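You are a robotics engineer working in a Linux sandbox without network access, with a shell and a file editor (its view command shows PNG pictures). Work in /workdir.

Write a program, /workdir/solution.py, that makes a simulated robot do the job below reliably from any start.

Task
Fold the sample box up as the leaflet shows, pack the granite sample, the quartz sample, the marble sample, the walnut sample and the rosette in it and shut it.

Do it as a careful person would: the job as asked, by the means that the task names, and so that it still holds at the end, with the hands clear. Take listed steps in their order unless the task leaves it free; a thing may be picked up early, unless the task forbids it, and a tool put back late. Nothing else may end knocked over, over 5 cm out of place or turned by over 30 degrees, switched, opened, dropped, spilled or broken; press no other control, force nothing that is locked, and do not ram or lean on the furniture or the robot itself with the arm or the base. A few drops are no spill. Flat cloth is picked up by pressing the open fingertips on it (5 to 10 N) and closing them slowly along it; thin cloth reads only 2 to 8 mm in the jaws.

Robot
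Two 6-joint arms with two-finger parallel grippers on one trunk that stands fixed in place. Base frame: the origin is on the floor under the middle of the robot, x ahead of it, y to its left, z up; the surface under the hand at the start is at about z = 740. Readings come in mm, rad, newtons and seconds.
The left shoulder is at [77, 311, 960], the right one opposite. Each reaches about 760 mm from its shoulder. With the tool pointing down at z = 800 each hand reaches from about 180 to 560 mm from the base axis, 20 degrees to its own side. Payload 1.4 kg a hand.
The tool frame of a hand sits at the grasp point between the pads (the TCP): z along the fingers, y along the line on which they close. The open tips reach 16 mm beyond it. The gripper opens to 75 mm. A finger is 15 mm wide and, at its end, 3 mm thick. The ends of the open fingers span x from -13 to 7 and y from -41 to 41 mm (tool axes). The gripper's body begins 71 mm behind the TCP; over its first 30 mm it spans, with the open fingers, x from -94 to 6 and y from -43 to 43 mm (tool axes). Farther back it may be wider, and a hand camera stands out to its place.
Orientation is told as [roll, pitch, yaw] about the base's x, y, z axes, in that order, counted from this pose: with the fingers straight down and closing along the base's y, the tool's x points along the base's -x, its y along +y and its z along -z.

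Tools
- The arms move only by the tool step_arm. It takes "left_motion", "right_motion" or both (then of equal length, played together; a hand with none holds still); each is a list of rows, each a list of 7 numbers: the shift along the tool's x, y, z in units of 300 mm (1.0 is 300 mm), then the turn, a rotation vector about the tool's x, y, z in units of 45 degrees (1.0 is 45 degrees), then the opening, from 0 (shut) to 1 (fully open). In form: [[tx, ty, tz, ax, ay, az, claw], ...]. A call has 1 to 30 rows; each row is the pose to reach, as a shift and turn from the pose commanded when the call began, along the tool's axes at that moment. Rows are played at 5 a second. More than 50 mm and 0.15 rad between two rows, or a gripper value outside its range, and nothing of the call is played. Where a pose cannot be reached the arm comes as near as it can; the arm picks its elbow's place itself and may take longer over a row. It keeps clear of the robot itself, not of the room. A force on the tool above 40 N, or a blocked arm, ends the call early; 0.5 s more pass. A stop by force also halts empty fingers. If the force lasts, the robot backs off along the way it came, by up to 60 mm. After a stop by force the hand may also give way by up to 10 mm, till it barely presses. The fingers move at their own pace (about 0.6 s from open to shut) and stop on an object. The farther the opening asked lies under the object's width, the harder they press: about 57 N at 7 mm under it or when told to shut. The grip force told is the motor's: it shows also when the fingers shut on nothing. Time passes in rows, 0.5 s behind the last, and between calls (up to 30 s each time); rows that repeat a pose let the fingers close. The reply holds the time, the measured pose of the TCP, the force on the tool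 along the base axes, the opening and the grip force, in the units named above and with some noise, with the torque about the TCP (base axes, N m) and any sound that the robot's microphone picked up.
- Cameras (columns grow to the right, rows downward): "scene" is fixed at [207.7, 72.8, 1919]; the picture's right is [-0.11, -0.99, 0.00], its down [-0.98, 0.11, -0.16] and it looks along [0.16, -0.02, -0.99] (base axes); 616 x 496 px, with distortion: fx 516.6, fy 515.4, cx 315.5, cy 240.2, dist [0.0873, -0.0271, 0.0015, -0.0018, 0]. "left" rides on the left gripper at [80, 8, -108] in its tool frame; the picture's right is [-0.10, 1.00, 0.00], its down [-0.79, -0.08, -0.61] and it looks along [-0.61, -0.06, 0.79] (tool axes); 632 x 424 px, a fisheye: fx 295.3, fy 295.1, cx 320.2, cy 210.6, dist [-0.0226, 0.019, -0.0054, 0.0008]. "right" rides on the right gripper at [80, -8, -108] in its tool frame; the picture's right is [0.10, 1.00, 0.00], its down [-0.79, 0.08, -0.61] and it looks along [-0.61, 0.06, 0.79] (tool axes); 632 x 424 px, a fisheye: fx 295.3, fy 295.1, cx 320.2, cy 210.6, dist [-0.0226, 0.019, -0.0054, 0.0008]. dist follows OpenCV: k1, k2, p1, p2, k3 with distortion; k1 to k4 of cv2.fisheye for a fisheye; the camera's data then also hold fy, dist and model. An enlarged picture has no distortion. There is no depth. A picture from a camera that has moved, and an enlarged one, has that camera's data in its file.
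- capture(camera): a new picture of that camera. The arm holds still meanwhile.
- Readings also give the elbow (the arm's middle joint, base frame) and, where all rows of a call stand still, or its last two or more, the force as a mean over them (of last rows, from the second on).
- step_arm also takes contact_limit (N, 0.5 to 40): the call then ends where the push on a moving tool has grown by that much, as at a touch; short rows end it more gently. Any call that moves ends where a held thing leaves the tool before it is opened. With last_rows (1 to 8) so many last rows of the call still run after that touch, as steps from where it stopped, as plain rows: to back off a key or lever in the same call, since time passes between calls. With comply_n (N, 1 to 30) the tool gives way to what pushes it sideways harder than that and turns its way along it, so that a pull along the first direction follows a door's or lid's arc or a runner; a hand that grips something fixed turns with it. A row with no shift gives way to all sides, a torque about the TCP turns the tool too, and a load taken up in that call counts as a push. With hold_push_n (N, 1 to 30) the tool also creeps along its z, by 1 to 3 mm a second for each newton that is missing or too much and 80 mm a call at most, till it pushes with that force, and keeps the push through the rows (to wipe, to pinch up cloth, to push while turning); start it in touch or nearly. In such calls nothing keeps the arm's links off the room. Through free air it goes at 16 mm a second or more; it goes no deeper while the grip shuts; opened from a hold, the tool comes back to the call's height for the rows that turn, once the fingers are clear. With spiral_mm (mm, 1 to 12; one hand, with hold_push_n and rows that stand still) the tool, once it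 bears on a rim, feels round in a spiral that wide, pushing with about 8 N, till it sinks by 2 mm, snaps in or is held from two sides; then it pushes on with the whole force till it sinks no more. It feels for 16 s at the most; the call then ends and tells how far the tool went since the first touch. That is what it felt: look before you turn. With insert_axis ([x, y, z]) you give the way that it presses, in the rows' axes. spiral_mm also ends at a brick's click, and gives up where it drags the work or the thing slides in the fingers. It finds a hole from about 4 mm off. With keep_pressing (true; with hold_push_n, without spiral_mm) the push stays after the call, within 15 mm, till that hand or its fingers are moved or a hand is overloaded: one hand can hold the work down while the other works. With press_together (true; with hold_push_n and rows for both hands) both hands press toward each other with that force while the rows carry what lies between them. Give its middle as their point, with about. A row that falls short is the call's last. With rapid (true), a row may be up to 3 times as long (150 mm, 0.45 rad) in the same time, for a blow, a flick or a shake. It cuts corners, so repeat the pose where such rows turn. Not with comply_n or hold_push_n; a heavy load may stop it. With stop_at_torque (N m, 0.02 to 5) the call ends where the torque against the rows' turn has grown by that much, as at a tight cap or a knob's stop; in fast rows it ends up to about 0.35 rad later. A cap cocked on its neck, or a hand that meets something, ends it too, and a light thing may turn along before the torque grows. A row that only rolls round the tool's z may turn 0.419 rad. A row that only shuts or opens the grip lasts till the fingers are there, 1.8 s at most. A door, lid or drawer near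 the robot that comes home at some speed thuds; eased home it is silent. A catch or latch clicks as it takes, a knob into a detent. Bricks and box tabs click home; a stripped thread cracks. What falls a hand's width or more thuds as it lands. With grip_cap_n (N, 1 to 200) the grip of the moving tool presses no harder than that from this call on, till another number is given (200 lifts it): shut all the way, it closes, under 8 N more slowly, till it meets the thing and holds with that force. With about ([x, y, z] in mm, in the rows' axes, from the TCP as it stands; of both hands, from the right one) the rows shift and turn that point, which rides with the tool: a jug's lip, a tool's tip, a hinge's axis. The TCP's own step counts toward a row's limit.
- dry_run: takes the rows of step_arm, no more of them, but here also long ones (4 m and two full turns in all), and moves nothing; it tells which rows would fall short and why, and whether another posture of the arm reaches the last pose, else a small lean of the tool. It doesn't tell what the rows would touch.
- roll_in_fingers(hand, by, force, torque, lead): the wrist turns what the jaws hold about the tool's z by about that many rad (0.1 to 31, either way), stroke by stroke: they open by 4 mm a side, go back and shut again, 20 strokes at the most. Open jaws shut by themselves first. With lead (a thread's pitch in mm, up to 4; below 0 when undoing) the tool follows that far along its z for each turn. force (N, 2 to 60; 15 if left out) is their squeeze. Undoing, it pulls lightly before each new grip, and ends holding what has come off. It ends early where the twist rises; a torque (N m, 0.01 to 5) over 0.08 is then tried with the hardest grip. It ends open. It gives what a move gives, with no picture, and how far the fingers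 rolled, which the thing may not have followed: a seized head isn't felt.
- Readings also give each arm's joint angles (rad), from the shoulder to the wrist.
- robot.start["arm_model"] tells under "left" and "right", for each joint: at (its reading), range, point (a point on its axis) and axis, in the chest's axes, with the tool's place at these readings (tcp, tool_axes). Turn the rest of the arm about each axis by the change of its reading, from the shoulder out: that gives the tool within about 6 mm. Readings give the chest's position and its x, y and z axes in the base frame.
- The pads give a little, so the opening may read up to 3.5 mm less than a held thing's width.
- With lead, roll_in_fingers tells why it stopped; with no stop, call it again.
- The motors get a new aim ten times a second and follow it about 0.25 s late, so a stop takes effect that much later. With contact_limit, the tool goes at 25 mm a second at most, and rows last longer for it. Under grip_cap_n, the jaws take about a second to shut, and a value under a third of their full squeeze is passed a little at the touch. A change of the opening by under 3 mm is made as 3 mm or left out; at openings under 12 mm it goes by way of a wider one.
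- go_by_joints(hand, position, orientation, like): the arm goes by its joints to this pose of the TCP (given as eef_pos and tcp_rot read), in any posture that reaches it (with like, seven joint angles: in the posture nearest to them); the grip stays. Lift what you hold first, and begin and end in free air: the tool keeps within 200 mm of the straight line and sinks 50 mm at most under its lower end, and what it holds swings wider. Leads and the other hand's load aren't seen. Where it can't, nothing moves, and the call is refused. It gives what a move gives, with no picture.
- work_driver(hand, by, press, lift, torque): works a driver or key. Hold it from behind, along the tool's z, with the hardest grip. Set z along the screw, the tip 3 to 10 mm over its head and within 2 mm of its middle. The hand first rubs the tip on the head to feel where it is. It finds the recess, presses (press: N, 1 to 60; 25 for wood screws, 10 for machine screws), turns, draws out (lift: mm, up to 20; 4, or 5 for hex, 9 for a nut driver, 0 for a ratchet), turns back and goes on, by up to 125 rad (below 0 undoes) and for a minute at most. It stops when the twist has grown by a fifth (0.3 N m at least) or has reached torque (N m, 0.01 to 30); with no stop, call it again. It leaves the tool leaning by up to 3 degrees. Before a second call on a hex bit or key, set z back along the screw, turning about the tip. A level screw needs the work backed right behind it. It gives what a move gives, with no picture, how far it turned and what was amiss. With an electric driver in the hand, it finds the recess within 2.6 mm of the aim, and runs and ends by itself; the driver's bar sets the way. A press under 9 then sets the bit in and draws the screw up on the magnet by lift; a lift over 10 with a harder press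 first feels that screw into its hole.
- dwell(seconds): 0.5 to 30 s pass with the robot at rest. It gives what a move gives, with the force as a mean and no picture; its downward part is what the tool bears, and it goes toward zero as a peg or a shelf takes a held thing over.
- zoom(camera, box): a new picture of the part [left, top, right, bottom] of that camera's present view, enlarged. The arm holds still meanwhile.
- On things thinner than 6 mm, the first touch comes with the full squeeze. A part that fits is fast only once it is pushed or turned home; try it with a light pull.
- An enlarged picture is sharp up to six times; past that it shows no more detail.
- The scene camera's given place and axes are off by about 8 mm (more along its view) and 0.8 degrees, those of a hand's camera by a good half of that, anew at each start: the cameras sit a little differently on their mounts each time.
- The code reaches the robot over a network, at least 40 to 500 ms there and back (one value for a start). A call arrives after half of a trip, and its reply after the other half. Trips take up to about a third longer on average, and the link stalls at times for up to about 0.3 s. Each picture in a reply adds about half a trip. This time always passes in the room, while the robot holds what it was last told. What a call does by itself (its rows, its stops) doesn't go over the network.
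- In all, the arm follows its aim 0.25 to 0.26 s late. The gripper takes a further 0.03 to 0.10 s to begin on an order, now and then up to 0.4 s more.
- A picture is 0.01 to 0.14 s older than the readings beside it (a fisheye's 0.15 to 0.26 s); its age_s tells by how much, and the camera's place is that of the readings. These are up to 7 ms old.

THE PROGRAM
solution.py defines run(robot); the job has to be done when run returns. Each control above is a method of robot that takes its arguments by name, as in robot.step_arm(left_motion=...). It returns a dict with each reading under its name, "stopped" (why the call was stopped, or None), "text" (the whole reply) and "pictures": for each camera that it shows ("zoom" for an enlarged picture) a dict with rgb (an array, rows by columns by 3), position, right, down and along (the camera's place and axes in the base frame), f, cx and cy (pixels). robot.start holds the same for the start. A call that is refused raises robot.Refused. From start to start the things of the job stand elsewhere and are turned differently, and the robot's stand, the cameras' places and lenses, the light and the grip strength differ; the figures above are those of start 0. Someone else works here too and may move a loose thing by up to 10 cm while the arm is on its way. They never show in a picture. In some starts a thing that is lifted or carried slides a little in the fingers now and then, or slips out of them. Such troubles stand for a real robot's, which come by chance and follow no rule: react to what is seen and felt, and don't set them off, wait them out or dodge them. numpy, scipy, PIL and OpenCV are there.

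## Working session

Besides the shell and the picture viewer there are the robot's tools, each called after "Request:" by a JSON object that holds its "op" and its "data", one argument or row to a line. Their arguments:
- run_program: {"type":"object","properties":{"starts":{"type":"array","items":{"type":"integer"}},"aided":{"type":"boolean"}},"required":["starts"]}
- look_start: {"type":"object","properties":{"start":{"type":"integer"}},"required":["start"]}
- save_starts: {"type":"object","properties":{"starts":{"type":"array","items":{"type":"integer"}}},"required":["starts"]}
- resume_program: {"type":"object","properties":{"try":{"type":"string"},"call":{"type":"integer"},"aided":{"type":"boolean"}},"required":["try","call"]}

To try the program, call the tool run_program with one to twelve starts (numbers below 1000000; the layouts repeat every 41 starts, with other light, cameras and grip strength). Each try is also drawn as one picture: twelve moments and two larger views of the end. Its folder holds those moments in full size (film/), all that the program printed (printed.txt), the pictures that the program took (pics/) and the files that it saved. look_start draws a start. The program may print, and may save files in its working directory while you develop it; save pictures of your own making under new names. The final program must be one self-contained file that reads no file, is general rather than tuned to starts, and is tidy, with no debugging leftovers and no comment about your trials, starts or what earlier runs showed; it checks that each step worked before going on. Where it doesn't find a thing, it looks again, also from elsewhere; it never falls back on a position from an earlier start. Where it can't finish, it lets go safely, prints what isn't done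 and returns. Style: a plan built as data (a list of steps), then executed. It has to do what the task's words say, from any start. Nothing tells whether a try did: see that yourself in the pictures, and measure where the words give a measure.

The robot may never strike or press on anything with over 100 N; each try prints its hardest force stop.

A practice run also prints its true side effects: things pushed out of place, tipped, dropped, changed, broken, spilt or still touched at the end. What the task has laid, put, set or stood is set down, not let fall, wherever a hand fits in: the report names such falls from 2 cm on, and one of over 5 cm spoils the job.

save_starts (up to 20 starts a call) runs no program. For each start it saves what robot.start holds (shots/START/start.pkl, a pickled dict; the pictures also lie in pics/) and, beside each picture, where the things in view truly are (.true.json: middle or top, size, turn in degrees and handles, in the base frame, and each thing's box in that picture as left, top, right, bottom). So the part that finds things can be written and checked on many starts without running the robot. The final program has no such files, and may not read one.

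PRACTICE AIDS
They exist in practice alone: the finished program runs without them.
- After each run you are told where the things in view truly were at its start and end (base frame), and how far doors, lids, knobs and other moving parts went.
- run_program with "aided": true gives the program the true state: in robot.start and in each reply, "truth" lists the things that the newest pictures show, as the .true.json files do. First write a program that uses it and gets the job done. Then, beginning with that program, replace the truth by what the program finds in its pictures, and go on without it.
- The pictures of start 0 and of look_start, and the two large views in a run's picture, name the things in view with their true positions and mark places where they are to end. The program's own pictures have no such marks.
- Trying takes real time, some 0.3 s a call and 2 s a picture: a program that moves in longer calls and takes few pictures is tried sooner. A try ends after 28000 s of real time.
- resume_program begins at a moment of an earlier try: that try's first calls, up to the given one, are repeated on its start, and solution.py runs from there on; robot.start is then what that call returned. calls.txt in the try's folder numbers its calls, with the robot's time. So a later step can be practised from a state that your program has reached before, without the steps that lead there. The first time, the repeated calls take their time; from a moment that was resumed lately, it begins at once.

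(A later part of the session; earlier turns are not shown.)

```bash
cd /workdir && cat src/e_strokes.py
```

```text
# ----------------------------------------------------------------- strokes
# A stroke gives the waypoints of one hand in the frame of the box.

def upright(camera, lean=0.0, toward=0.0):
    """Tool axes with the fingers down and the camera toward azimuth `camera`; the top then leans toward `toward`."""
    return rz(toward) @ ry(lean) @ rz(camera - toward) @ np.diag([1.0, -1.0, -1.0])


def across(lean, side, tilt):
    """Tool axes for fingers that close across a crease. The top leans outward by `lean` and toward the camera,
    which is on `side`, by `tilt`."""
    return ry(lean) @ rx(-tilt * side) @ upright(90 * side)


def tool(at, R, point=TIP):
    """The pose that has `point` of the tool at `at`."""
    return Pose(at - R @ point, R)


def rim(width, angle, strip=0.0):
    """The lower edge of a panel's free rim in its crease's frame; a strip behind the crease turns half as far."""
    return vec(0, 0, CARD / 2) + ry(-angle) @ vec(width, 0, -CARD / 2) + (ry(-angle / 2) - np.eye(3)) @ vec(strip, 0, 0)


class Stroke:
    hands = HANDS
    touches = ()      # the panels that it is meant to touch
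    moves = {}        # the angles to which it takes panels
    beside = [slice(None)]    # the keys that it is at during each stroke of the other hand
    cost = 0.0        # how much less it is liked than the plainest of its kind
    farthest = 900.0  # how far from the shoulder the arm is firm enough for it

    def keys(self):
        """The waypoints by which its room is judged; the first is where it begins."""
        raise NotImplementedError


class Flip(Stroke):
    """Starts a panel off the table: one fingertip pins the card behind the crease, the other grips the rim and
    the hand rolls over."""

    ROLL, PIN, SQUEEZE = 34.0, 24.0, 17
    farthest = 475.0

    def __init__(self, name, angles, along, side, tilt):
        self.frame, self.side, self.tilt = PANELS[name].frame(along), side, tilt
        self.pin = vec(-2.5 if name == "inner wall" else -4, 0, CARD)
        self.span = rim(PANELS[name].width, max(angles[name], 0))[0] + 1
        self.touches, self.cost = (name,), abs(tilt) / 2 + abs(along) / 30

    @classmethod
    def kinds(cls, name, angles):
        return [cls(name, angles, a, s, t) for a in PANELS[name].grips for s in (1, -1) for t in (-15, 0, 15)]

    def at(self, roll, wider=0.0, shift=(0, 0, 0), pin=0.0, lift=0.0, **how):
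        gap = self.span + wider
        inner, outer = vec(6 * np.sign(self.tilt), -self.side * (gap / 2 + 3), 16), vec(0, self.side * gap / 2, 16)
        pose = tool(self.pin + shift, across(3 - roll, self.side, self.tilt), inner)
        lift = lift * (ry(-roll) @ UP)
        return To(pose, gap if wider else None, [(-pin * UP - lift, inner), (lift, outer)], **how).placed(self.frame)

    def land(self):
        return [self.at(0, 7, (-2, 0, 8)), self.at(0, 7, (-2, 0, -1), speed=50), self.at(0, 7, (-2, 0, -1), self.PIN - 3, -7, speed=100)]

    def gripped(self, width):
        """Takes in where the fingers found the rim; tells whether they did."""
        off = self.span - 1 - width
        self.pin[0] += np.clip(off, -6, 6)
        self.span -= np.clip(off, -6, 6)
        return abs(off) < 9

    def roll(self, start, end):
        return [self.at(a, pin=self.PIN, lift=6 * min(a / 24, 1)) for a in np.linspace(start, end, 3)[1:]]

    def leave(self, roll=ROLL):
        return [self.at(roll, 12, pin=8, rows=2), self.at(roll, 12, (0, 0, 2)), self.at(roll, 12, (0, 0, 50))]

    def keys(self):
        return [self.at(0, 7, (-2, 0, 65)), self.land()[-1], self.at(self.ROLL, 1, pin=self.PIN, lift=6), self.leave()[-1]]


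class Bend(Stroke):
    """Forks the rim of a raised panel, pinches it and bends it well over, so that it springs back about upright."""

    def __init__(self, name, angles, along, side, tilt, lean, top):
        panel, self.top = PANELS[name], top
        self.frame, self.width, self.side, self.tilt = panel.frame(along), panel.width, side, tilt
        self.rest, self.strip = max(angles[name], 13), 6.9 * (name == "inner wall")
        self.lean = min(lean, 90 - self.rest)
        self.depth = min((rim(self.width, self.rest)[2] - 3 * sin(self.lean) - 0.5) / cos(self.lean) - 6 * abs(sin(tilt)), 24)
        self.touches = (name, *(n for n in PANELS if PANELS[n].parent == name))
        self.cost = abs(tilt) / 3 + abs(along) / 30 + abs(lean - 15) / 2 + (124 - top) * 0.6

    @classmethod
    def kinds(cls, name, angles):
        return [cls(name, angles, a, s, t, lean, top) for a in PANELS[name].grips for s in (1, -1) for t in (-15, 0, 15)
                for lean, top in ((15, 124), (8, 124), (15, 100))]

    def gap(self, angle):
        slant = max(90 - self.lean - angle, 0)
        return (self.depth * sin(slant) + CARD) / cos(slant)

    def at(self, angle, wider=0.0, shift=(0, 0, 0), press=0.0, **how):
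        gap = min(self.gap(angle) + max(wider, 0), OPEN)
        place = rim(self.width, angle, self.strip * (angle > self.rest)) + shift
        pose = tool(place, across(min(self.lean, 90 - angle), self.side, self.tilt), vec(0, self.side * gap / 2, 16 - self.depth))
        return To(pose, gap + min(wider, 0), [(-press * UP, TIP)], **how).placed(self.frame)

    def fork(self):
        return [self.at(self.rest, 12, (8, 0, 30)), self.at(self.rest, 12, (5, 0, 0), speed=80), self.at(self.rest, rows=2)]

    def bend(self):
        return ([self.at(a, -2) for a in np.linspace(self.rest, 90 - self.lean, 9)[1:]] + [self.at(90 - self.lean, -3)]
                + [self.at(a, -3, press=4) for a in np.linspace(90 - self.lean, self.top, 8)[1:]] + [To(rows=2)])

    def leave(self):
        return [self.at(a, -3) for a in (self.top - 18, 85, 75)] + [self.at(75, 24, (8, 0, 0), rows=2), self.at(75, 24, (10, 0, 50))]

    def keys(self):
        return [self.at(self.rest, 12, (8, 0, 60)), self.fork()[1], self.at(90, -3), self.at(self.top, -3, press=4), self.leave()[-1]]


class Hold(Stroke):
    """The shut fingertips pressed on the floor of the box."""

    PRESS = 18.0

    def __init__(self, place, camera, lean, toward):
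        self.place, self.R = vec(*place, CARD), upright(camera, lean, toward)
        self.corner = vec(6, 3, 16) * np.r_[-np.sign(np.round(self.R[2, :2], 2)), 1]
        self.cost = abs(lean - 20) / 4

    @classmethod
    def kinds(cls, rows):
        return [cls((x, y), c + t, lean, t) for x in (-40, 0, 40) for y in rows for t in range(0, 360, 45)
                for lean, c in ((10, 0), (25, 0), (25, 45), (25, -45), (25, 90), (25, -90), (40, 75), (40, -75))]

    def at(self, height, press=0.0, **how):
        return To(tool(self.place + height * UP, self.R, self.corner), 0, [(-press * UP, self.corner)], **how)

    def land(self):
        return [self.at(8), self.at(-1, speed=50), self.at(-1, self.PRESS, speed=100)]

    def leave(self):
        return [self.at(-1), self.at(85)]

    def keys(self):
        return [self.at(85), self.at(0, self.PRESS)]


class Twist(Stroke):
    """Pinches an ear from above and turns it round its crease."""

    TOP, WALL = 110.0, 80.0

    def __init__(self, name, angles, side, tilt):
        wall = PANELS[name].parent
        self.frame, self.side, self.tilt = PANELS[wall].frame(), side, tilt
        self.end = np.sign(PANELS[name].out[1] * PANELS[wall].out[0])
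        self.rest, self.start = angles[wall], angles[name]
        self.touches, self.moves, self.cost = (name, wall), {name: self.TOP, wall: self.WALL}, abs(tilt) / 3

    @classmethod
    def kinds(cls, name, angles):
        return [cls(name, angles, s, t) for s in (1, -1) for t in (-15, 0, 15)]

    def at(self, angle, gap=0.0, out=0.0, wall=WALL, **how):
        radius = 32 if self.side != self.end else 42
        ear = turn_about((0, 0, CARD / 2), ry(90 - wall)) @ turn_about((0, self.end * 78, 0), rz(self.end * angle))
        pose = ear @ tool(vec(0, self.end * (78 + radius), 30 + out), across(0, self.side, self.tilt))
        return To(pose, gap, [], **how).placed(self.frame)

    def fork(self):
        to_rest = Pose(self.frame.R @ (rim(45, self.rest) - rim(45, self.WALL)))
        return [self.at(self.start, 40, 60).placed(to_rest), self.at(self.start, 40, speed=100).placed(to_rest), self.at(self.start, 3, rows=3)]

    def bend(self):
        return ([self.at(a, speed=np.interp(a, (30, 80), (150, 50))) for a in np.linspace(self.start, self.TOP, 10)]
                + [self.at(self.TOP, rows=3)])

    def leave(self):
        wall = (self.WALL + self.rest) / 2
        return [self.at(90), self.at(75), self.at(75, 36, wall=wall, rows=3), self.at(75, 36, 60, wall=wall)]

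    def keys(self):
        return self.fork()[:2] + [self.at(a) for a in (55, self.TOP)] + self.leave()[-1:]


class Raise(Stroke):
    """Pinches the standing inner wall and lifts the front wall by it."""

    TOP, DEPTH = 78.0, 22.0
    touches, moves = ("front wall", "wall top", "inner wall"), {"front wall": TOP, "inner wall": 30}

    def __init__(self, angles, side, tilt):
        self.frame, self.side, self.tilt = PANELS["front wall"].frame(), side, tilt
        self.start, self.rest = angles["front wall"], angles["wall top"] + angles["inner wall"]
        self.cost = abs(tilt) / 3

    @classmethod
    def kinds(cls, angles):
        return [cls(angles, s, t) for s in (1, -1) for t in (-15, 0, 15)]

    def at(self, angle, gap=0.0, out=0.0, lift=0.0, **how):
        slope = min(self.rest + angle, np.interp(angle, (0, self.TOP), (self.rest + 15, 105)))
        place = vec(0, 0, CARD / 2) + ry(-angle) @ vec(57.9, 0, 0) + ry(-slope) @ vec(49.1 - self.DEPTH + out, 0, 0)
        return To(tool(place, across(90 - slope, self.side, self.tilt)), gap, [(ry(-angle) @ UP * lift, TIP)], **how).placed(self.frame)

    def fork(self):
        return [self.at(self.start, 44, 60), self.at(self.start, 44, speed=100), self.at(self.start, 3, rows=3), self.at(self.start)]

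    def bend(self):
        return [self.at(a, lift=2.5, speed=100) for a in np.linspace(self.start, self.TOP, 9)[1:]] + [self.at(self.TOP, lift=2.5, rows=2)]

    def leave(self):
        return [self.at(60), self.at(42), self.at(42, 40, rows=3), self.at(42, 40, 45)]

    def keys(self):
        return self.fork()[:2] + [self.at(35), self.bend()[-1]] + self.leave()[-1:]


class Heave(Stroke):
    """Pinches a wing hard and swings the lid and the back wall up by it."""

    TOP = 78.0
    touches = ("back wall", "lid", "lid flap", "right lid wing", "left lid wing")
    moves = {"back wall": TOP, "lid": 0}

    def __init__(self, wing, angles, camera, tilt, slant):
        name = wing + " lid wing"
        self.sign, self.camera, self.tilt, self.slant = SIDES[wing], camera, tilt, slant
        self.rest, self.back, self.lid = angles[name], angles["back wall"], angles["lid"]
        self.frame = PANELS[name].frame(self.sign * np.interp(tilt, (20, 60), (-25, 5)))
        self.cost = abs(tilt - 30) / 10 + abs(slant - 80) / 5

    @classmethod
    def kinds(cls, angles):
        grips = [(-1, 0), (-1, 20), (1, 15), (1, 30), (1, 45), (1, 60)]
        return [cls(w, angles, c, t, slant) for w in SIDES for c, t in grips for slant in (68, 80, 95)]

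    def at(self, back, lid, gap=0.0, out=0.0, pull=0.0, **how):
        R = across(90 - self.slant, self.sign * self.camera, self.tilt * self.camera)
        place = vec(0, 0, CARD / 2) + ry(-(self.rest if gap else self.slant)) @ vec(17, 0, 0)
        flat = self.frame @ tool(place - out * R[:, 2], R)
        hinge = flat.inv() @ vec(92 * self.sign, 132.6, 1.5)
        pose = fold({"back wall": back, "lid": lid})["lid"] @ flat
        return To(pose, gap, [(rx(back) @ UP * pull, hinge)], **how)

    def fork(self):
        start = self.back, self.lid
        return [self.at(*start, 40, 55), self.at(*start, 40, speed=100), self.at(*start, 3, rows=3), self.at(*start)]

    def bend(self):
        way = np.linspace((self.back, self.lid), (self.TOP, -7), 8)[1:]
        return [self.at(b, lid, pull=np.interp(b, (20, 80), (2, 4)), speed=120) for b, lid in way] + [To(rows=2)]

    def leave(self):
        rest = 36
        return [self.at(rest + 15, -3, pull=1), self.at(rest, -3), self.at(rest, -3, 40, rows=3), self.at(rest, -3, 40, 55)]

    def keys(self):
        return self.fork()[:2] + self.bend()[3:7:3] + self.leave()[-1:]


class Shove(Stroke):
    """Shut fingertips reach behind one end of the raised back wall and push it forward."""

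    TOP, PUSH = 110.0, 7.5
    touches = ("back wall", "lid", "right back ear", "left back ear", "right lid wing", "left lid wing")
    moves = {"back wall": TOP, "lid": 3}

    def __init__(self, angles, end, behind, lean, camera):
        self.end, self.rest, self.behind, self.lean, self.camera = end, angles["back wall"], behind, lean, camera
        self.cost = abs(lean - 50) / 3 + abs(behind) / 10

    @classmethod
    def kinds(cls, angles):
        return [cls(angles, *how) for how in product((1, -1), (-15, 0, 15), (42, 50), (-90, 90))]

    def at(self, angle, clear=0.0, out=0.0, push=0.0, **how):
        along, normal = vec(0, cos(angle), sin(angle)), vec(0, -sin(angle), cos(angle))
        place = vec(self.end * (80 + out), 81.6, 1.5) + 42 * along - (7 + clear) * normal + UP * max(out - 45, 0) * 1.5
        toward = 90 - self.end * (90 - np.interp(angle, (50, 105), (self.behind, 45)))
        R = upright(toward + self.end * self.camera, np.interp(angle, (50, 105), (self.lean, 30)), toward)
        return To(tool(place, R), 0, [(push * normal, TIP)], **how)

    def fork(self):
        return [self.at(self.rest, 8, 45), self.at(self.rest, 8, speed=80)]

    def bend(self, top=TOP, push=PUSH):
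        return [self.at(a, push=np.interp(a, (self.rest, 70, top), (0, 3, push)), speed=80) for a in np.linspace(self.rest, top, 8)] + [To(rows=2)]

    def leave(self):
        return [self.at(90, push=2), self.at(60), self.at(55, 10), self.at(55, 10, 45), self.at(55, 10, 80)]

    def keys(self):
        return [self.at(self.rest, 8, 80)] + self.fork() + self.bend()[-2:-1]


class Pinch(Stroke):
    """Pinches a side from above at an angle, to carry the box or to set the side upright."""

    def __init__(self, name, angles, along, side, tilt, angle):
        self.frame, self.side, self.tilt = PANELS[name].frame(along), side, tilt
        self.name, self.rest, self.angle = name, angles[name], max(angle, min(angles[name], 90))
        self.touches = (name, *(n for n in PANELS if PANELS[n].parent == name))
        self.cost = abs(tilt) / 3 + abs(along) / 30 + abs(self.angle - self.rest) / 8

    @classmethod
    def kinds(cls, name, angles, upright, places=(-50, 0, 50)):
        return [cls(name, angles, *how) for how in product(places, (1, -1), (-15, 0, 15, 30), upright)]

    def at(self, angle=None, gap=0.0, out=0.0, press=0.0, **how):
        place = vec(0, 0, CARD / 2 + out) + ry(-(angle or self.angle)) @ vec(47, 0, 0)
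        return To(tool(place, across(90 - self.angle, self.side, self.tilt), vec(0, 0, 0)), gap, [(-press * UP, TIP)], **how).placed(self.frame)

    def land(self, press=0.0):
        return [self.at(self.rest, 44, speed=100), self.at(gap=6, rows=4), self.at(), self.at(press=press, rows=3)]

    def leave(self):
        slack = (self.rest + self.angle) / 2
        return [self.at(rows=2), self.at(slack, 44, rows=3), self.at(slack, 44, 60)]

    def keys(self):
        return [self.at(self.rest, 44, 60), self.at(self.rest, 44), self.at()]


class Roll(Stroke):
    """One finger stands the front wall up and backs it; the other rolls the inner wall down over the ears.
    The palm then presses the tabs into their slots."""

    LEVER, PALM_TILT = 35.0, -28.0
    touches = ("front wall", "wall top", "inner wall", "right front ear", "left front ear", "right side", "left side")
    moves, beside = {"front wall": 90, "inner wall": 78}, [slice(0, 4), slice(3, 4), slice(3, 4), slice(3, 5)]

    def __init__(self, angles, side, along, tilt):
        self.side, self.along, self.tilt, self.rest = side, side * along, tilt, min(angles["front wall"], 60)
        self.lead, self.cost = 0.0, abs(tilt) / 5

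    @classmethod
    def kinds(cls, angles):
        return [cls(angles, s, a, t) for s in (1, -1) for a in (42, 58) for t in (-12, 0, 12)]

    def at(self, y, z, lean, gap, back=(0, 0), lead=(0, 0), tilt=None, speed=80, **how):
        """The backing pad's tip is at (y, z); `back` and `lead` are the two fingers' forces."""
        tips = [vec(0, k * self.side * gap / 2, 16) for k in (1, -1)]
        pose = tool(vec(self.along, y + self.lead, z), rz(-90) @ across(lean, self.side, self.tilt if tilt is None else tilt), tips[0])
        return To(pose, gap, [(vec(0, *f), tip) for f, tip in zip((back, lead), tips)], speed, **how)

    def behind(self, angle, clear=0.0, out=0.0, gap=OPEN, **how):
        along, normal = vec(-cos(angle), sin(angle)), vec(sin(angle), cos(angle))
        force = 0.08 * (angle - self.rest) * normal
        return self.at(*(vec(-81.6, 1.5) + (38 + out) * along - (1.5 + clear) * normal), 65, gap, force, **how)

    def land(self):
        return [self.behind(self.rest, 10, 62), self.behind(self.rest, 14, 30, speed=150), self.behind(self.rest, 12)]

    def stand(self):
        return [self.behind(a) for a in np.linspace(self.rest, 86, 6)]

    def beak(self, gap=24, load=1.0):
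        return self.at(-84, 40, 65 - 8 * load, gap, (4 + 1.5 * load, -4 * load), (0, -11 * load), rows=4)

    def over(self, height, lean, gap, back=0.0, press=0.0, reach=LEVER, **how):
        """The leading tip is over the inner wall, `reach` inside the front wall."""
        return self.at(reach - 81.6 - gap * cos(lean), height - gap * sin(lean), lean, gap, (back, 0), (0, -press), **how)

    def roll(self):
        return [self.at(-84, 40, 60, 48, (4, -1), rows=4), self.over(80, 48, 56, 4, rows=3), self.over(66, 40, 49, 4, 3, rows=3),
                self.over(62, 38, 48, 2, 9, rows=3)]

    def push(self, height, press):
        """The fork narrows as it sinks, so that the leading tip stays on the inner wall's face."""
        lean, gap = np.interp(height, (35, 55), (8, 15)), np.interp(height, (25, 35, 45, 55), (20, 28, 34, 38))
        return self.at(-84.5, height - gap * sin(lean), lean, gap, lead=(0, -press), tilt=self.PALM_TILT, rows=4)

    def palm(self, height, press=0.0, gap=0.0, **how):
        corner, pose = vec(-80, 0, -71), tool(vec(self.along, -77.5, 0), rz(-90) @ across(0, self.side, self.PALM_TILT))
        return To(pose.shifted(UP * (56 + height - (pose @ corner)[2])), gap, [(-press * UP, corner)], **how)

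    def leave(self):
        return [self.palm(0), self.palm(2, gap=70, rows=3), self.palm(30, gap=70), self.at(-116, 90, 10, 70)]

    def keys(self):
        return (self.land()[::2] + [self.stand()[-1], self.beak(), self.roll()[-1], self.push(55, 24)]
                + [self.palm(0, 30, 12), self.leave()[-1]])


def lid_point(back, opening, along, depth=0.0):
    """A point `along` the lid from its hinge and `depth` under it; `opening` is the lid's slope above the rim."""
    return (vec(0, 81.6, 1.5) + 51 * vec(0, cos(back), sin(back)) + along * vec(0, -cos(opening), sin(opening))
            - depth * vec(0, sin(opening), cos(opening)))


class Tuck(Stroke):
    """Shut fingertips press a wing inward and lead the lid down by it."""

    WAY = [(52, 110), (62, 88), (72, 70), (82, 59), (88, 52), (90, 45), (90, 36), (90, 27)]
    ALONG, DEPTH, WING = 55.0, 19.0, 102.0

    def __init__(self, wing, angles, camera, lean, turn):
        self.sign, self.rest = SIDES[wing], angles[wing + " lid wing"]
        self.start = angles["back wall"], 180 - angles["back wall"] - angles["lid"]
        toward = 90 - self.sign * (90 - turn)
        self.R = upright(toward + camera, lean, toward)
        self.point = TIP + self.R.T @ vec(-self.sign, 0, 0) * (2, 3 / cos(lean), 0)
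        self.touches = (wing + " lid wing", wing + " side")
        self.cost = abs(lean - 48) / 4 + abs(turn) / 10

    @classmethod
    def kinds(cls, wing, angles):
        return [cls(wing, angles, c, lean, t) for c in (90, -90) for lean in (38, 48) for t in (-20, 0, 20)]

    def at(self, back, opening, wing=WING, clear=0.0, height=0.0, push=0.0, pull=0.0, **how):
        place = lid_point(back, opening, self.ALONG, self.DEPTH * sin(wing)) + height * UP
        place[0] = self.sign * (93.9 + self.DEPTH * cos(wing) + clear)
        return To(tool(place, self.R, self.point), 0, [(vec(-self.sign * push, -pull, 0), TIP)], **how)

    def land(self):
        return [self.at(*self.start, self.rest, 20), self.at(*self.start, self.rest, 6, speed=80)]

    def lower(self):
        return [self.at(b, a, push=3.5, pull=np.interp(b, (45, 90), (0, 1.3)), speed=60)
                for b, a in [self.start] + [(b, a) for b, a in self.WAY if a < self.start[1] - 8]]

    def leave(self):
        return [self.at(*self.WAY[-1], 90, 8, 4, speed=40), self.at(*self.WAY[-1], 90, 25, 15), self.at(*self.WAY[-1], 90, 50, 70)]

    def keys(self):
        return [self.at(*self.start, self.rest, 45, 50)] + self.land()[:1] + self.lower()[-1:] + self.leave()[-1:]


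class Prop(Stroke):
    """Shut fingertips behind the back wall keep the box from sliding away."""

    touches = ("back wall", "lid")

    def __init__(self, along, camera, lean, toward):
        self.along, self.R = along, upright(toward + camera, lean, toward)
        self.cost = abs(along) / 10 + abs(toward - 90) / 20

    @classmethod
    def kinds(cls):
        return [cls(a, c, lean, t) for a in (-25, 0, 25) for lean, t in ((20, 90), (28, 45), (28, 135), (40, 30), (40, 150))
                for c in (90, -90, 0)]

    def at(self, clear=0.0, height=0.0, push=0.0, **how):
        return To(tool(vec(self.along, 88 + clear, 30 + height), self.R), 0, [(vec(0, -push, 0), TIP)], **how)

    def land(self):
        return [self.at(22), self.at(0, speed=50), self.at(0, push=2)]

    def leave(self):
        return [self.at(), self.at(20), self.at(22, 75)]

    def keys(self):
        return [self.at(22, 75), self.at()]


class Latch(Stroke):
    """One fingertip bears on the lid while the other finger folds the flap under, and both lead it behind the front wall."""

    FOLD, PUSH, BACK, ENTRY = 18.0, 7.0, 88.0, 23.0
    touches = ("lid", "lid flap")

    def __init__(self, angles, side, tilt):
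        self.side, self.tilt, self.cost = side, tilt, abs(tilt) / 3
        self.start = max(180 - angles["back wall"] - angles["lid"], self.ENTRY)

    @classmethod
    def kinds(cls, angles):
        return [cls(angles, s, t) for s in (1, -1) for t in (-12, 0, 12)]

    def at(self, opening, clear=0.0, height=0.0, push=0.0, press=0.0, **how):
        depth = OPEN * sin(self.FOLD) / cos(self.FOLD)
        edge, tip = vec(0, self.side * OPEN / 2, 16 - depth), vec(0, -self.side * OPEN / 2, 16)
        R = rz(-90) @ across(opening + self.FOLD, self.side, self.tilt)
        pose = tool(lid_point(self.BACK, opening, 154.6 + clear, -1.5 - height), R, edge)
        return To(pose, OPEN, [(vec(0, push, 0), edge), (-press * UP, tip)], **how)

    def land(self):
        return [self.at(self.start, 24, 10), self.at(self.ENTRY, 24, speed=60)]

    def fold(self):
        return self.at(self.ENTRY, push=self.PUSH, speed=40)

    def lower(self):
        return [self.at(a, push=self.PUSH, press=2, speed=40) for a in (20, 16, 12, 9)] + [To(rows=2)]

    def leave(self):
        return [self.at(9, 4), self.at(9, 14, 8), self.at(9, 14, 55)]

    def keys(self):
        return [self.at(self.start, 24, 50), self.land()[-1], self.lower()[-2]]


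class Take(Stroke):
    """Grips a sample across its width, in the sample's frame."""

    FORCE, TILTS = 35, (0, 12, 22)

    def __init__(self, name, quarter, tilt):
        self.width, self.tilt = SAMPLES[name][1], tilt
        turn = rz(90 * quarter)
        self.grip = tool(turn @ vec(0, -3 * sin(tilt), 4 + 6 * sin(tilt)), turn @ across(0, 1, tilt))
        self.cost = abs(tilt - 10) / 6

    @classmethod
    def kinds(cls, name):
        quarters = (1, 3) if SAMPLES[name][0] > SAMPLES[name][1] else range(4)
        return [cls(name, *how) for how in product(quarters, cls.TILTS)]

    def at(self, height, gap=0.0, **how):
        return To(self.grip.shifted(height * UP), gap, [], **how)

    def keys(self):
        return [self.at(68, OPEN), self.at(0, OPEN)]


class Put(Take):
    """Sets a sample down at its place in the box."""

    hands = ("left",)

    def __init__(self, name, quarter, tilt):
        super().__init__(name, quarter, tilt)
        self.grip = self.grip.shifted(vec(*PLACES[name][:2], CARD))

    @classmethod
    def kinds(cls, name):
        return [cls(name, *how) for how in product((1, 3) if PLACES[name][2] == "y" else (0, 2), cls.TILTS)]

    def keys(self):
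        return [self.at(65, self.width), self.at(0, self.width + 6)]


class Slide(Stroke):
    """The shut fingers lean over a sample, bear on its far top edge and draw it along; in the sample's frame."""

    PRESS = 3.0

    def __init__(self, name, heading, length, lean, camera):
        half, self.way = vec(*SAMPLES[name][:2]) / 2, vec(cos(heading), sin(heading), 0)
        self.edge = UP * SAMPLES[name][2] - self.way * ((half / (np.abs(self.way[:2]) + 1e-6)).min() + 2)
        self.length, self.R = length, upright(heading + camera, lean, heading)
        self.touch = vec(0, 5.5 * np.sign(-self.R[2, 1]), 16 - min(10 / cos(lean), 16))
        self.cost = abs(wrap(heading, 90)) / 2 + abs(lean - 40) / 5 + length / 40

    @classmethod
    def kinds(cls, name):
        return [cls(name, *how) for how in product(range(0, 360, 15), (40, 75, 110, 150), (25, 40, 55), (90, -90))]

    def at(self, along, height=0.0, press=0.0, **how):
        return To(tool(self.edge + along * self.way + height * UP, self.R, self.touch), 0, [(-press * UP, self.touch)], **how)

    def draw(self):
        return [self.at(-4, 8), self.at(-2, 0, self.PRESS, speed=40), self.at(self.length, 0, self.PRESS, speed=80), To(rows=2)]

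    def leave(self):
        return [self.at(self.length - 5, 6), self.at(self.length - 15, 55)]

    def keys(self):
        return [self.at(-4, 50), self.at(-4), self.at(self.length), self.leave()[-1]]
```

```bash
cd /workdir && cat src/f_room.py && cat exp/e40.py
```

```text
# -------------------------------------------------------------------- room
# Room is counted in mm; a degree that a joint has left counts as two.

HAND_BALLS = np.array([(-44, 0, -105, 48), (85, 0, -120, 26), (40, 0, -112, 26), (-15, 0, -35, 24), (-62, 0, -52, 32),
                       (-85, 52, -70, 22), (-85, -52, -70, 22), (-5, 48, -62, 22), (-5, -48, -62, 22)], float)
BALL_RADII = np.r_[HAND_BALLS[:, 3], 44, 46, 53, 40, 45, 68]
CHEST = vec(-60, -410, 845), vec(172, 410, 918)
LEAFLET = vec(0, -210, -150), vec(297, 210, 0)    # in its own frame: x up the board, z out of its face
SAMPLE_RADIUS = 40.0
TIGHT, ROOMY = 3.0, 25.0
HOME = vec(400, -30, 225)                         # where both hands reach the box best: x, y, yaw


def balls(hand, q):
    """The middles of balls that cover the hand and the forearm."""
    points, axes = joint_axes(hand, q)
    elbow, wrist, knuckle = (points[..., i, :] for i in (2, 3, 4))
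    links = [knuckle - 56 * axes[..., 4, :], knuckle, wrist + (knuckle - wrist) / 6] + [wrist + k * (elbow - wrist) for k in (0.33, 0.6, 0.9)]
    return np.concatenate([tool_at(hand, q).spread(HAND_BALLS[:, :3]), np.stack(links, -2)], -2)


def outside(points, low, high):
    d = np.maximum(low - points, points - high)
    return norm(np.maximum(d, 0)) + np.minimum(d.max(-1), 0)


def apart(a, b):
    """The gap between two arms' balls."""
    return (norm(a[..., :, None, :] - b[..., None, :, :]) - BALL_RADII[:, None] - BALL_RADII).min((-1, -2))


def off_hand(points, gap):
    """How far points, given in the tool's frame, lie from the hand."""
    x, y, z = points[..., 0], np.abs(points[..., 1]), points[..., 2]
    flare, thick = np.interp(z, (-52, -35, 16), (-98, -57, -6)), np.interp(z, (-55, -12, 16), (25, 8, 3))
    finger = np.max([x - 6, 0.7 * (flare - x), z - 16, -71 - z, gap / 2 - y, y - gap / 2 - thick], 0)
    wrist = np.maximum(np.hypot(x + 44, y) - 40, np.abs(z + 160) - 60)
    return np.min([finger, wrist, outside(points, vec(-94, -43, -101), vec(6, 43, -71)),
                   outside(points, vec(0, -32, -130), vec(102, 32, -92))], 0)


class Choice:
    """The kinds of one stroke, with the room that each has among the panels at these sets of angles."""

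    def __init__(self, strokes, *states):
        self.strokes, self.first = strokes, strokes[0]
        keys = [s.keys() for s in strokes]
        self.poses = Pose.stack([Pose.stack([k.pose for k in way]) for way in keys])
        self.pushes = np.array([[k.wrench(k.pose) for k in way] for way in keys]).reshape(len(keys), -1, 2, 3)
        self.gaps = np.array([[k.gap or 0.0 for k in way] for way in keys])
        self.cost = np.array([s.cost for s in strokes])
        card = {}
        for touches in {s.touches for s in strokes}:
            points = np.concatenate([np.zeros((0, 3))] + [card_points(angles, touches) for angles in states])
            card[touches] = np.r_[points[points[:, 2] > 6], [(0, 0, -999)]]
        camera = self.poses.spread(np.array([(102, y, -92) for y in (-32, 32)]))[..., 2].min((1, 2))
        self.clear = np.minimum(2 * camera - 10, [10 + 3 * off_hand(self.poses[i].inv().spread(card[s.touches]), self.gaps[i, :, None]).min()
                                                  for i, s in enumerate(strokes)])


class Act:
    """A stroke of one hand and what the other hand does meanwhile."""

    def __init__(self, angles, main, *helping):
        moved = {**angles, **main[0].moves}
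        self.choices = [Choice(main, angles)] + [Choice(strokes, angles, moved) for strokes in helping]


class Cast:
    """A hand for an act, and which kind of each of its strokes to take."""

    def __init__(self, score=-99.0, room=-99.0, hand=None, picks=()):
        self.score, self.room, self.hand, self.picks = score, room, hand, picks


class Scene:
    """What is known of the table and the things on it."""

    def __init__(self, arms):
        self.arms = arms
        self.edge = self.leaflet = self.box = None
        self.angles = dict.fromkeys(PANELS, 0.0)
        self.samples, self.packed = {}, {}    # poses on the table, and in the frame of the box

    def off_furniture(self, points):
        return np.minimum(outside(points, *CHEST), outside(self.leaflet.inv() @ points, *LEAFLET))

    def off_samples(self, points, without=()):
        """The level distance from the samples on the table, for points that are low enough to meet them."""
        gaps = [norm(points[..., :2] - place.p[:2]) - SAMPLE_RADIUS for name, place in self.samples.items() if name not in without]
        return np.where(points[..., 2] < TABLE_Z + 35, np.min(gaps + [np.full(points.shape[:-1], 999.0)], 0), 999.0)

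    def box_room(self, boxes):
        points = boxes.spread(card_points(self.angles)[::3])
        return np.minimum(np.min([self.off_furniture(points), self.off_samples(points), points[..., 0] - 125], (0, -1)),
                          boxes.p[..., 0] - self.edge - 45)

    def aims(self, hand, poses, pushes):
        """The joint angles that are commanded for the tool to exert these wrenches at these poses."""
        q = joints_for(hand, poses)
        return q - self.arms[hand].offset + GIVE * joint_torques(hand, q, pushes.reshape(q.shape))

    def swept(self, choice, hand, box, picks):
        """The arm's balls at each key, both where it is and where it aims."""
        poses = box @ choice.poses[picks]
        return balls(hand, np.stack([joints_for(hand, poses), self.aims(hand, poses, choice.pushes[picks] @ box.R.T)], -2))

    def arm_room(self, hand, q):
        return np.minimum(2 * joint_room(q - self.arms[hand].offset), (self.off_furniture(balls(hand, q)) - BALL_RADII).min(-1))

    def room(self, choice, hand, frames, on_box=True):
        """The room of each kind of a stroke (rows) in each of the frames (columns)."""
        room = np.full((len(choice.strokes), len(frames.p)), -50.0)
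        for i in np.flatnonzero(choice.clear > 0) if hand in choice.first.hands else ():
            poses = frames[:, None] @ choice.poses[i]
            q = joints_for(hand, poses)
            room[i] = 2 * joint_room(q).min(1)
            near = room[i] > 0
            if not near.any():
                continue
            poses, q = poses[near], q[near]
            loaded = self.aims(hand, poses, choice.pushes[i] @ np.swapaxes(frames.R[near, None], -1, -2))
            rooms = [self.arm_room(hand, q), 2 * joint_room(loaded) + 6,
                     choice.first.farthest + 20 - norm((poses.p - SHOULDER[hand])[..., :2])]
            if on_box:
                rooms += [np.where(poses.p[..., 2] < TABLE_Z + 30, poses.p[..., 0] - self.edge - choice.gaps[i] / 2, 99),
                          self.off_samples(poses.p) - choice.gaps[i] / 2 + 15]
            room[i, near] = np.minimum(np.min(rooms, (0, 2)), choice.clear[i])
        return np.minimum(room, ROOMY)

    def promise(self, act, boxes):
        """The best score that the act's main stroke has with the box at each of these poses."""
        main = act.choices[0]
        return np.max([np.where(r > TIGHT, r - main.cost[:, None], -50) for r in (self.room(main, h, boxes) for h in HANDS)], (0, 1))

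    def cast(self, act, box, on_box=True):
        best, main = Cast(), act.choices[0]
        for hand in HANDS:
            other, room = OTHER[hand], self.room(main, hand, box[None], on_box)[:, 0]
            order = [i for i in np.argsort(main.cost - room)[:8] if room[i] > 0]
            helping = []
            for choice in act.choices[1:] if order else ():
                own = self.room(choice, other, box[None])[:, 0]
                able = np.flatnonzero(own >= min(own.max(), 0.1))
                helping.append((able, own[able], choice.cost[able], self.swept(choice, other, box, able)))
            for i in order:
                body, picks, least, cost = self.swept(main, hand, box, i), [i], room[i], main.cost[i]
                for (able, own, costs, others), keys in zip(helping, main.first.beside) if least - cost > best.score else ():
                    own = np.minimum(np.minimum(own, least), apart(others[:, :, None], body[keys]).min((1, 2, 3)) - 4)
                    j = np.argmax(np.where(own > TIGHT, own - costs / 2, own - 50))
                    picks, least, cost = picks + [able[j]], own[j], cost + costs[j] / 2
                score = least - cost - 30 * (least < TIGHT)
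                if score > best.score and len(picks) == len(act.choices):
                    best = Cast(score, least, hand, picks)
        return best

    def sample_room(self, name, points):
        """How far a sample at these points would lie from everything else."""
        card = self.box @ card_points(self.angles)
        card = norm(points[..., None, :2] - card[card[:, 2] < TABLE_Z + 60, :2]).min(-1)
        return np.min([self.off_samples(points, (name,)), self.off_furniture(points + 20 * UP), card, points[..., 0] - self.edge], 0) - SAMPLE_RADIUS

    def sample_rooms(self, name, strokes, hand):
        """The room that each of these strokes has on a sample on the table."""
        choice, place = Choice(strokes), self.samples[name]
        room = self.room(choice, hand, place[None], False)[:, 0]
        things = np.concatenate([self.box @ card_points(self.angles)] + [p @ sample_points(n) for n, p in self.samples.items() if n != name])
        for i in np.flatnonzero(room > 0):
            room[i] = min(room[i], 3 * off_hand((place @ choice.poses[i]).inv().spread(things), choice.gaps[i, :, None]).min())
        return room

    def grips(self, name):
        """The best way to take a sample and to set it down in the box, or None."""
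        takes, puts = Take.kinds(name), Put.kinds(name)
        rooms = zip(takes, self.sample_rooms(name, takes, "left")), zip(puts, self.room(Choice(puts, self.angles), "left", self.box[None])[:, 0])
        pairs = [(min(a, 15) + min(b, 15) - take.cost, take, put) for (take, a), (put, b) in product(*rooms)
                 if take.tilt == put.tilt and a > TIGHT and b > 0]
        return max(pairs, key=lambda pair: pair[0])[1:] if pairs else None

    def sliding(self, name, least_y):
        """The hand and the slide that bring a sample nearest to where it is handy and beyond `least_y`, or None."""
        def awkward(p):
            reach = norm((p - SHOULDER["left"])[..., :2])
            return np.maximum(np.abs(reach - 370) - 80, 0) + np.maximum(310 - p[..., 0], 0) + np.maximum(least_y - p[..., 1], 0)

        place, slides = self.samples[name], Slide.kinds(name)
        ways = place.p + np.array([place.R @ s.way * s.length for s in slides])[:, None] * np.linspace(0.2, 1, 5)[:, None]
        free = self.sample_room(name, ways).min(1) > min(0, self.sample_room(name, place.p) - 1)
        gain = awkward(place.p) - awkward(ways[:, -1]) - [s.cost for s in slides]
        able = np.flatnonzero(free & (gain > 0))
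        options = [(gain[i] + min(room, 15), hand, slides[i]) for hand in HANDS if len(able)
                   for i, room in zip(able, self.sample_rooms(name, [slides[i] for i in able], hand)) if room > TIGHT]
        return max(options, key=lambda option: option[0])[1:] if options else None

    def handles(self):
        """The grips for carrying; a side that is set upright would press the back wall down with its ear."""
        upright = (0,) if self.angles["back wall"] > 12 else (78, 92)
        return [s for side in SIDES for s in Pinch.kinds(side + " side", self.angles, upright)]

    def carrying(self, act, wishes):
        """How to carry the box to where the act, and if it can be the wished ones, have room: [(hand, handle, poses)]."""
        here = vec(*self.box.p[:2], self.box.yaw())
        cells = np.stack(np.meshgrid(30.0 * np.arange(-11, 12), 35.0 * np.arange(-12, 13), 15.0 * np.arange(24), indexing="ij"), -1) + here
        boxes, start = on_table(*np.moveaxis(cells, -1, 0)), (11, 12, 0)
        free = (np.abs(cells[..., 0] - 420) < 200) & (np.abs(cells[..., 1] + 50) < 330)
        free[[0, -1]] = free[:, [0, -1]] = False
        free[free] = self.box_room(boxes[free]) > min(12, self.box_room(self.box) - 1)
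        free[start] = True
        handles = Choice(self.handles(), self.angles)
        handles.clear[[s.rest < 45 for s in handles.strokes]] = -1
        able = np.zeros((1 + 2 * len(handles.strokes), *free.shape), bool)
        able[0] = free
        able[1:, free] = np.concatenate([self.room(handles, h, boxes[free]) for h in HANDS]) > 8
        node = np.full(able.shape, -1)
        node[able] = np.arange(able.sum())
        held = able.copy()
        held[0] = False
        links = [(np.broadcast_to(node[0], able.shape)[held], node[held], 4 + np.r_[0, handles.cost, handles.cost][np.nonzero(held)[0]] / 8)]
        for step in list(product((-1, 0, 1), repeat=3))[:13]:
            beside = np.roll(node, step, (1, 2, 3))
            both = held & (beside >= 0)
            links.append((node[both], beside[both], np.full(both.sum(), 0.25 * norm(step))))
        a, b, length = (np.concatenate(column) for column in zip(*links))
        graph = csr_matrix((length, (a, b)), (able.sum(),) * 2)
        effort, before = csgraph.dijkstra(graph, False, node[0][start], return_predecessors=True)
        ends = np.flatnonzero(np.isfinite(effort[:free.sum()]))
        places, away = boxes[free][ends], cells[free][ends] - HOME
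        bonus = np.minimum(self.box_room(places), 35) / 6 - effort[ends] - norm(away[:, :2]) / 80 - np.abs(wrap(away[:, 2])) / 30
        acts, weights = [act] + wishes, [1.0] + [0.7 ** k / 2 for k in range(len(wishes))]
        promise = [self.promise(a, places) for a in acts]
        bound = bonus + promise[0] + sum(w * np.maximum(p, -5) for w, p in zip(weights[1:], promise[1:]))
        best, end = -np.inf, None
        for k in np.argsort(-bound)[:250]:
            if bound[k] <= best or promise[0][k] < -40:
                break
            total = bound[k]
            for a, w, p in zip(acts, weights, promise):
                if total > best and len(a.choices) > 1 and p[k] > -40:
                    cast, floor = self.cast(a, places[k]), -np.inf if a is act else -5
                    total += w * (max(cast.score if cast.room > TIGHT else -np.inf, floor) - max(p[k], floor))
            if total > best:
                best, end = total, ends[k]
        if end is None:
            return None
        path, spots = [], np.argwhere(able)
        while end >= 0:
            path, end = [spots[end]] + path, before[end]
        count = len(handles.strokes)
        return [(HANDS[(layer - 1) // count], (layer - 1) % count, [boxes[tuple(s[1:])] for s in run])
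                for layer, run in groupby(path, lambda s: s[0]) if layer]
def run(robot):
    job = load_state(robot, '073_start39', 547)
    sc = job.scene
    Tuck.DEPTH = 6.0
    T = {'right': Tuck('right', sc.angles, 90, 48, -12), 'left': Tuck('left', sc.angles, -90, 48, -12)}
    for h, t in T.items():
        print(h, sc.room(Choice([t], sc.angles), h, sc.box[None]))
        job.hover(h, t)
    leads = {h: np.zeros(3) for h in T}
    def N(text):
        job.eyes.snap(text, 350, (0, 90, 80))
        b = sc.box; a = job.eyes.now; job.eyes.infer(); op = 180 - a['back wall'] - a['lid']
        H = lid_point(a['back wall'], op, 0); M = np.array([(1, 0, 0), (0, -cos(op), sin(op)), (0, -sin(op), -cos(op))])
        print('      x,s,n', *[(h[0], M @ (b.inv() @ (job.arms[h].pose @ T[h].point) - H)) for h in HANDS])
    def go(ways):
        job.body.move({h: [w.placed(Pose(leads[h])) for w in ways(t)] + [To(rows=2)] for h, t in T.items()}, sc.box)
    go(lambda t: t.land()[:1])
    job.steer(T, {h: t.at(*t.start, 90, 9, speed=60) for h, t in T.items()}, leads, 4); N('beside')
    for push in (1, 3, 5.5, 8):
        go(lambda t: [t.at(*t.start, push=push, speed=20)]); N('push %s' % push)
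    for b, a in Tuck.WAY:
        goals = {h: t.at(b, a, push=8, pull=np.interp(b, (45, 90), (0, 1.2)), speed=40) for h, t in T.items()}
        job.body.move({h: [goals[h].placed(Pose(leads[h])), To(rows=2)] for h in T}, sc.box); N(str((b, a)))
        for h in T:
            leads[h] += (goals[h].pose @ TIP - sc.box.inv() @ (job.arms[h].pose @ TIP)) * (0, 0.7, 0.7)
        print('      leads', leads)
    save_state(job, 'lowered', T)
    go(lambda t: t.leave()); N('left')
    job.eyes.log('left', 'after'); job.eyes.log('right', 'after'); job.eyes.use()
    save_state(job, 'end')
```

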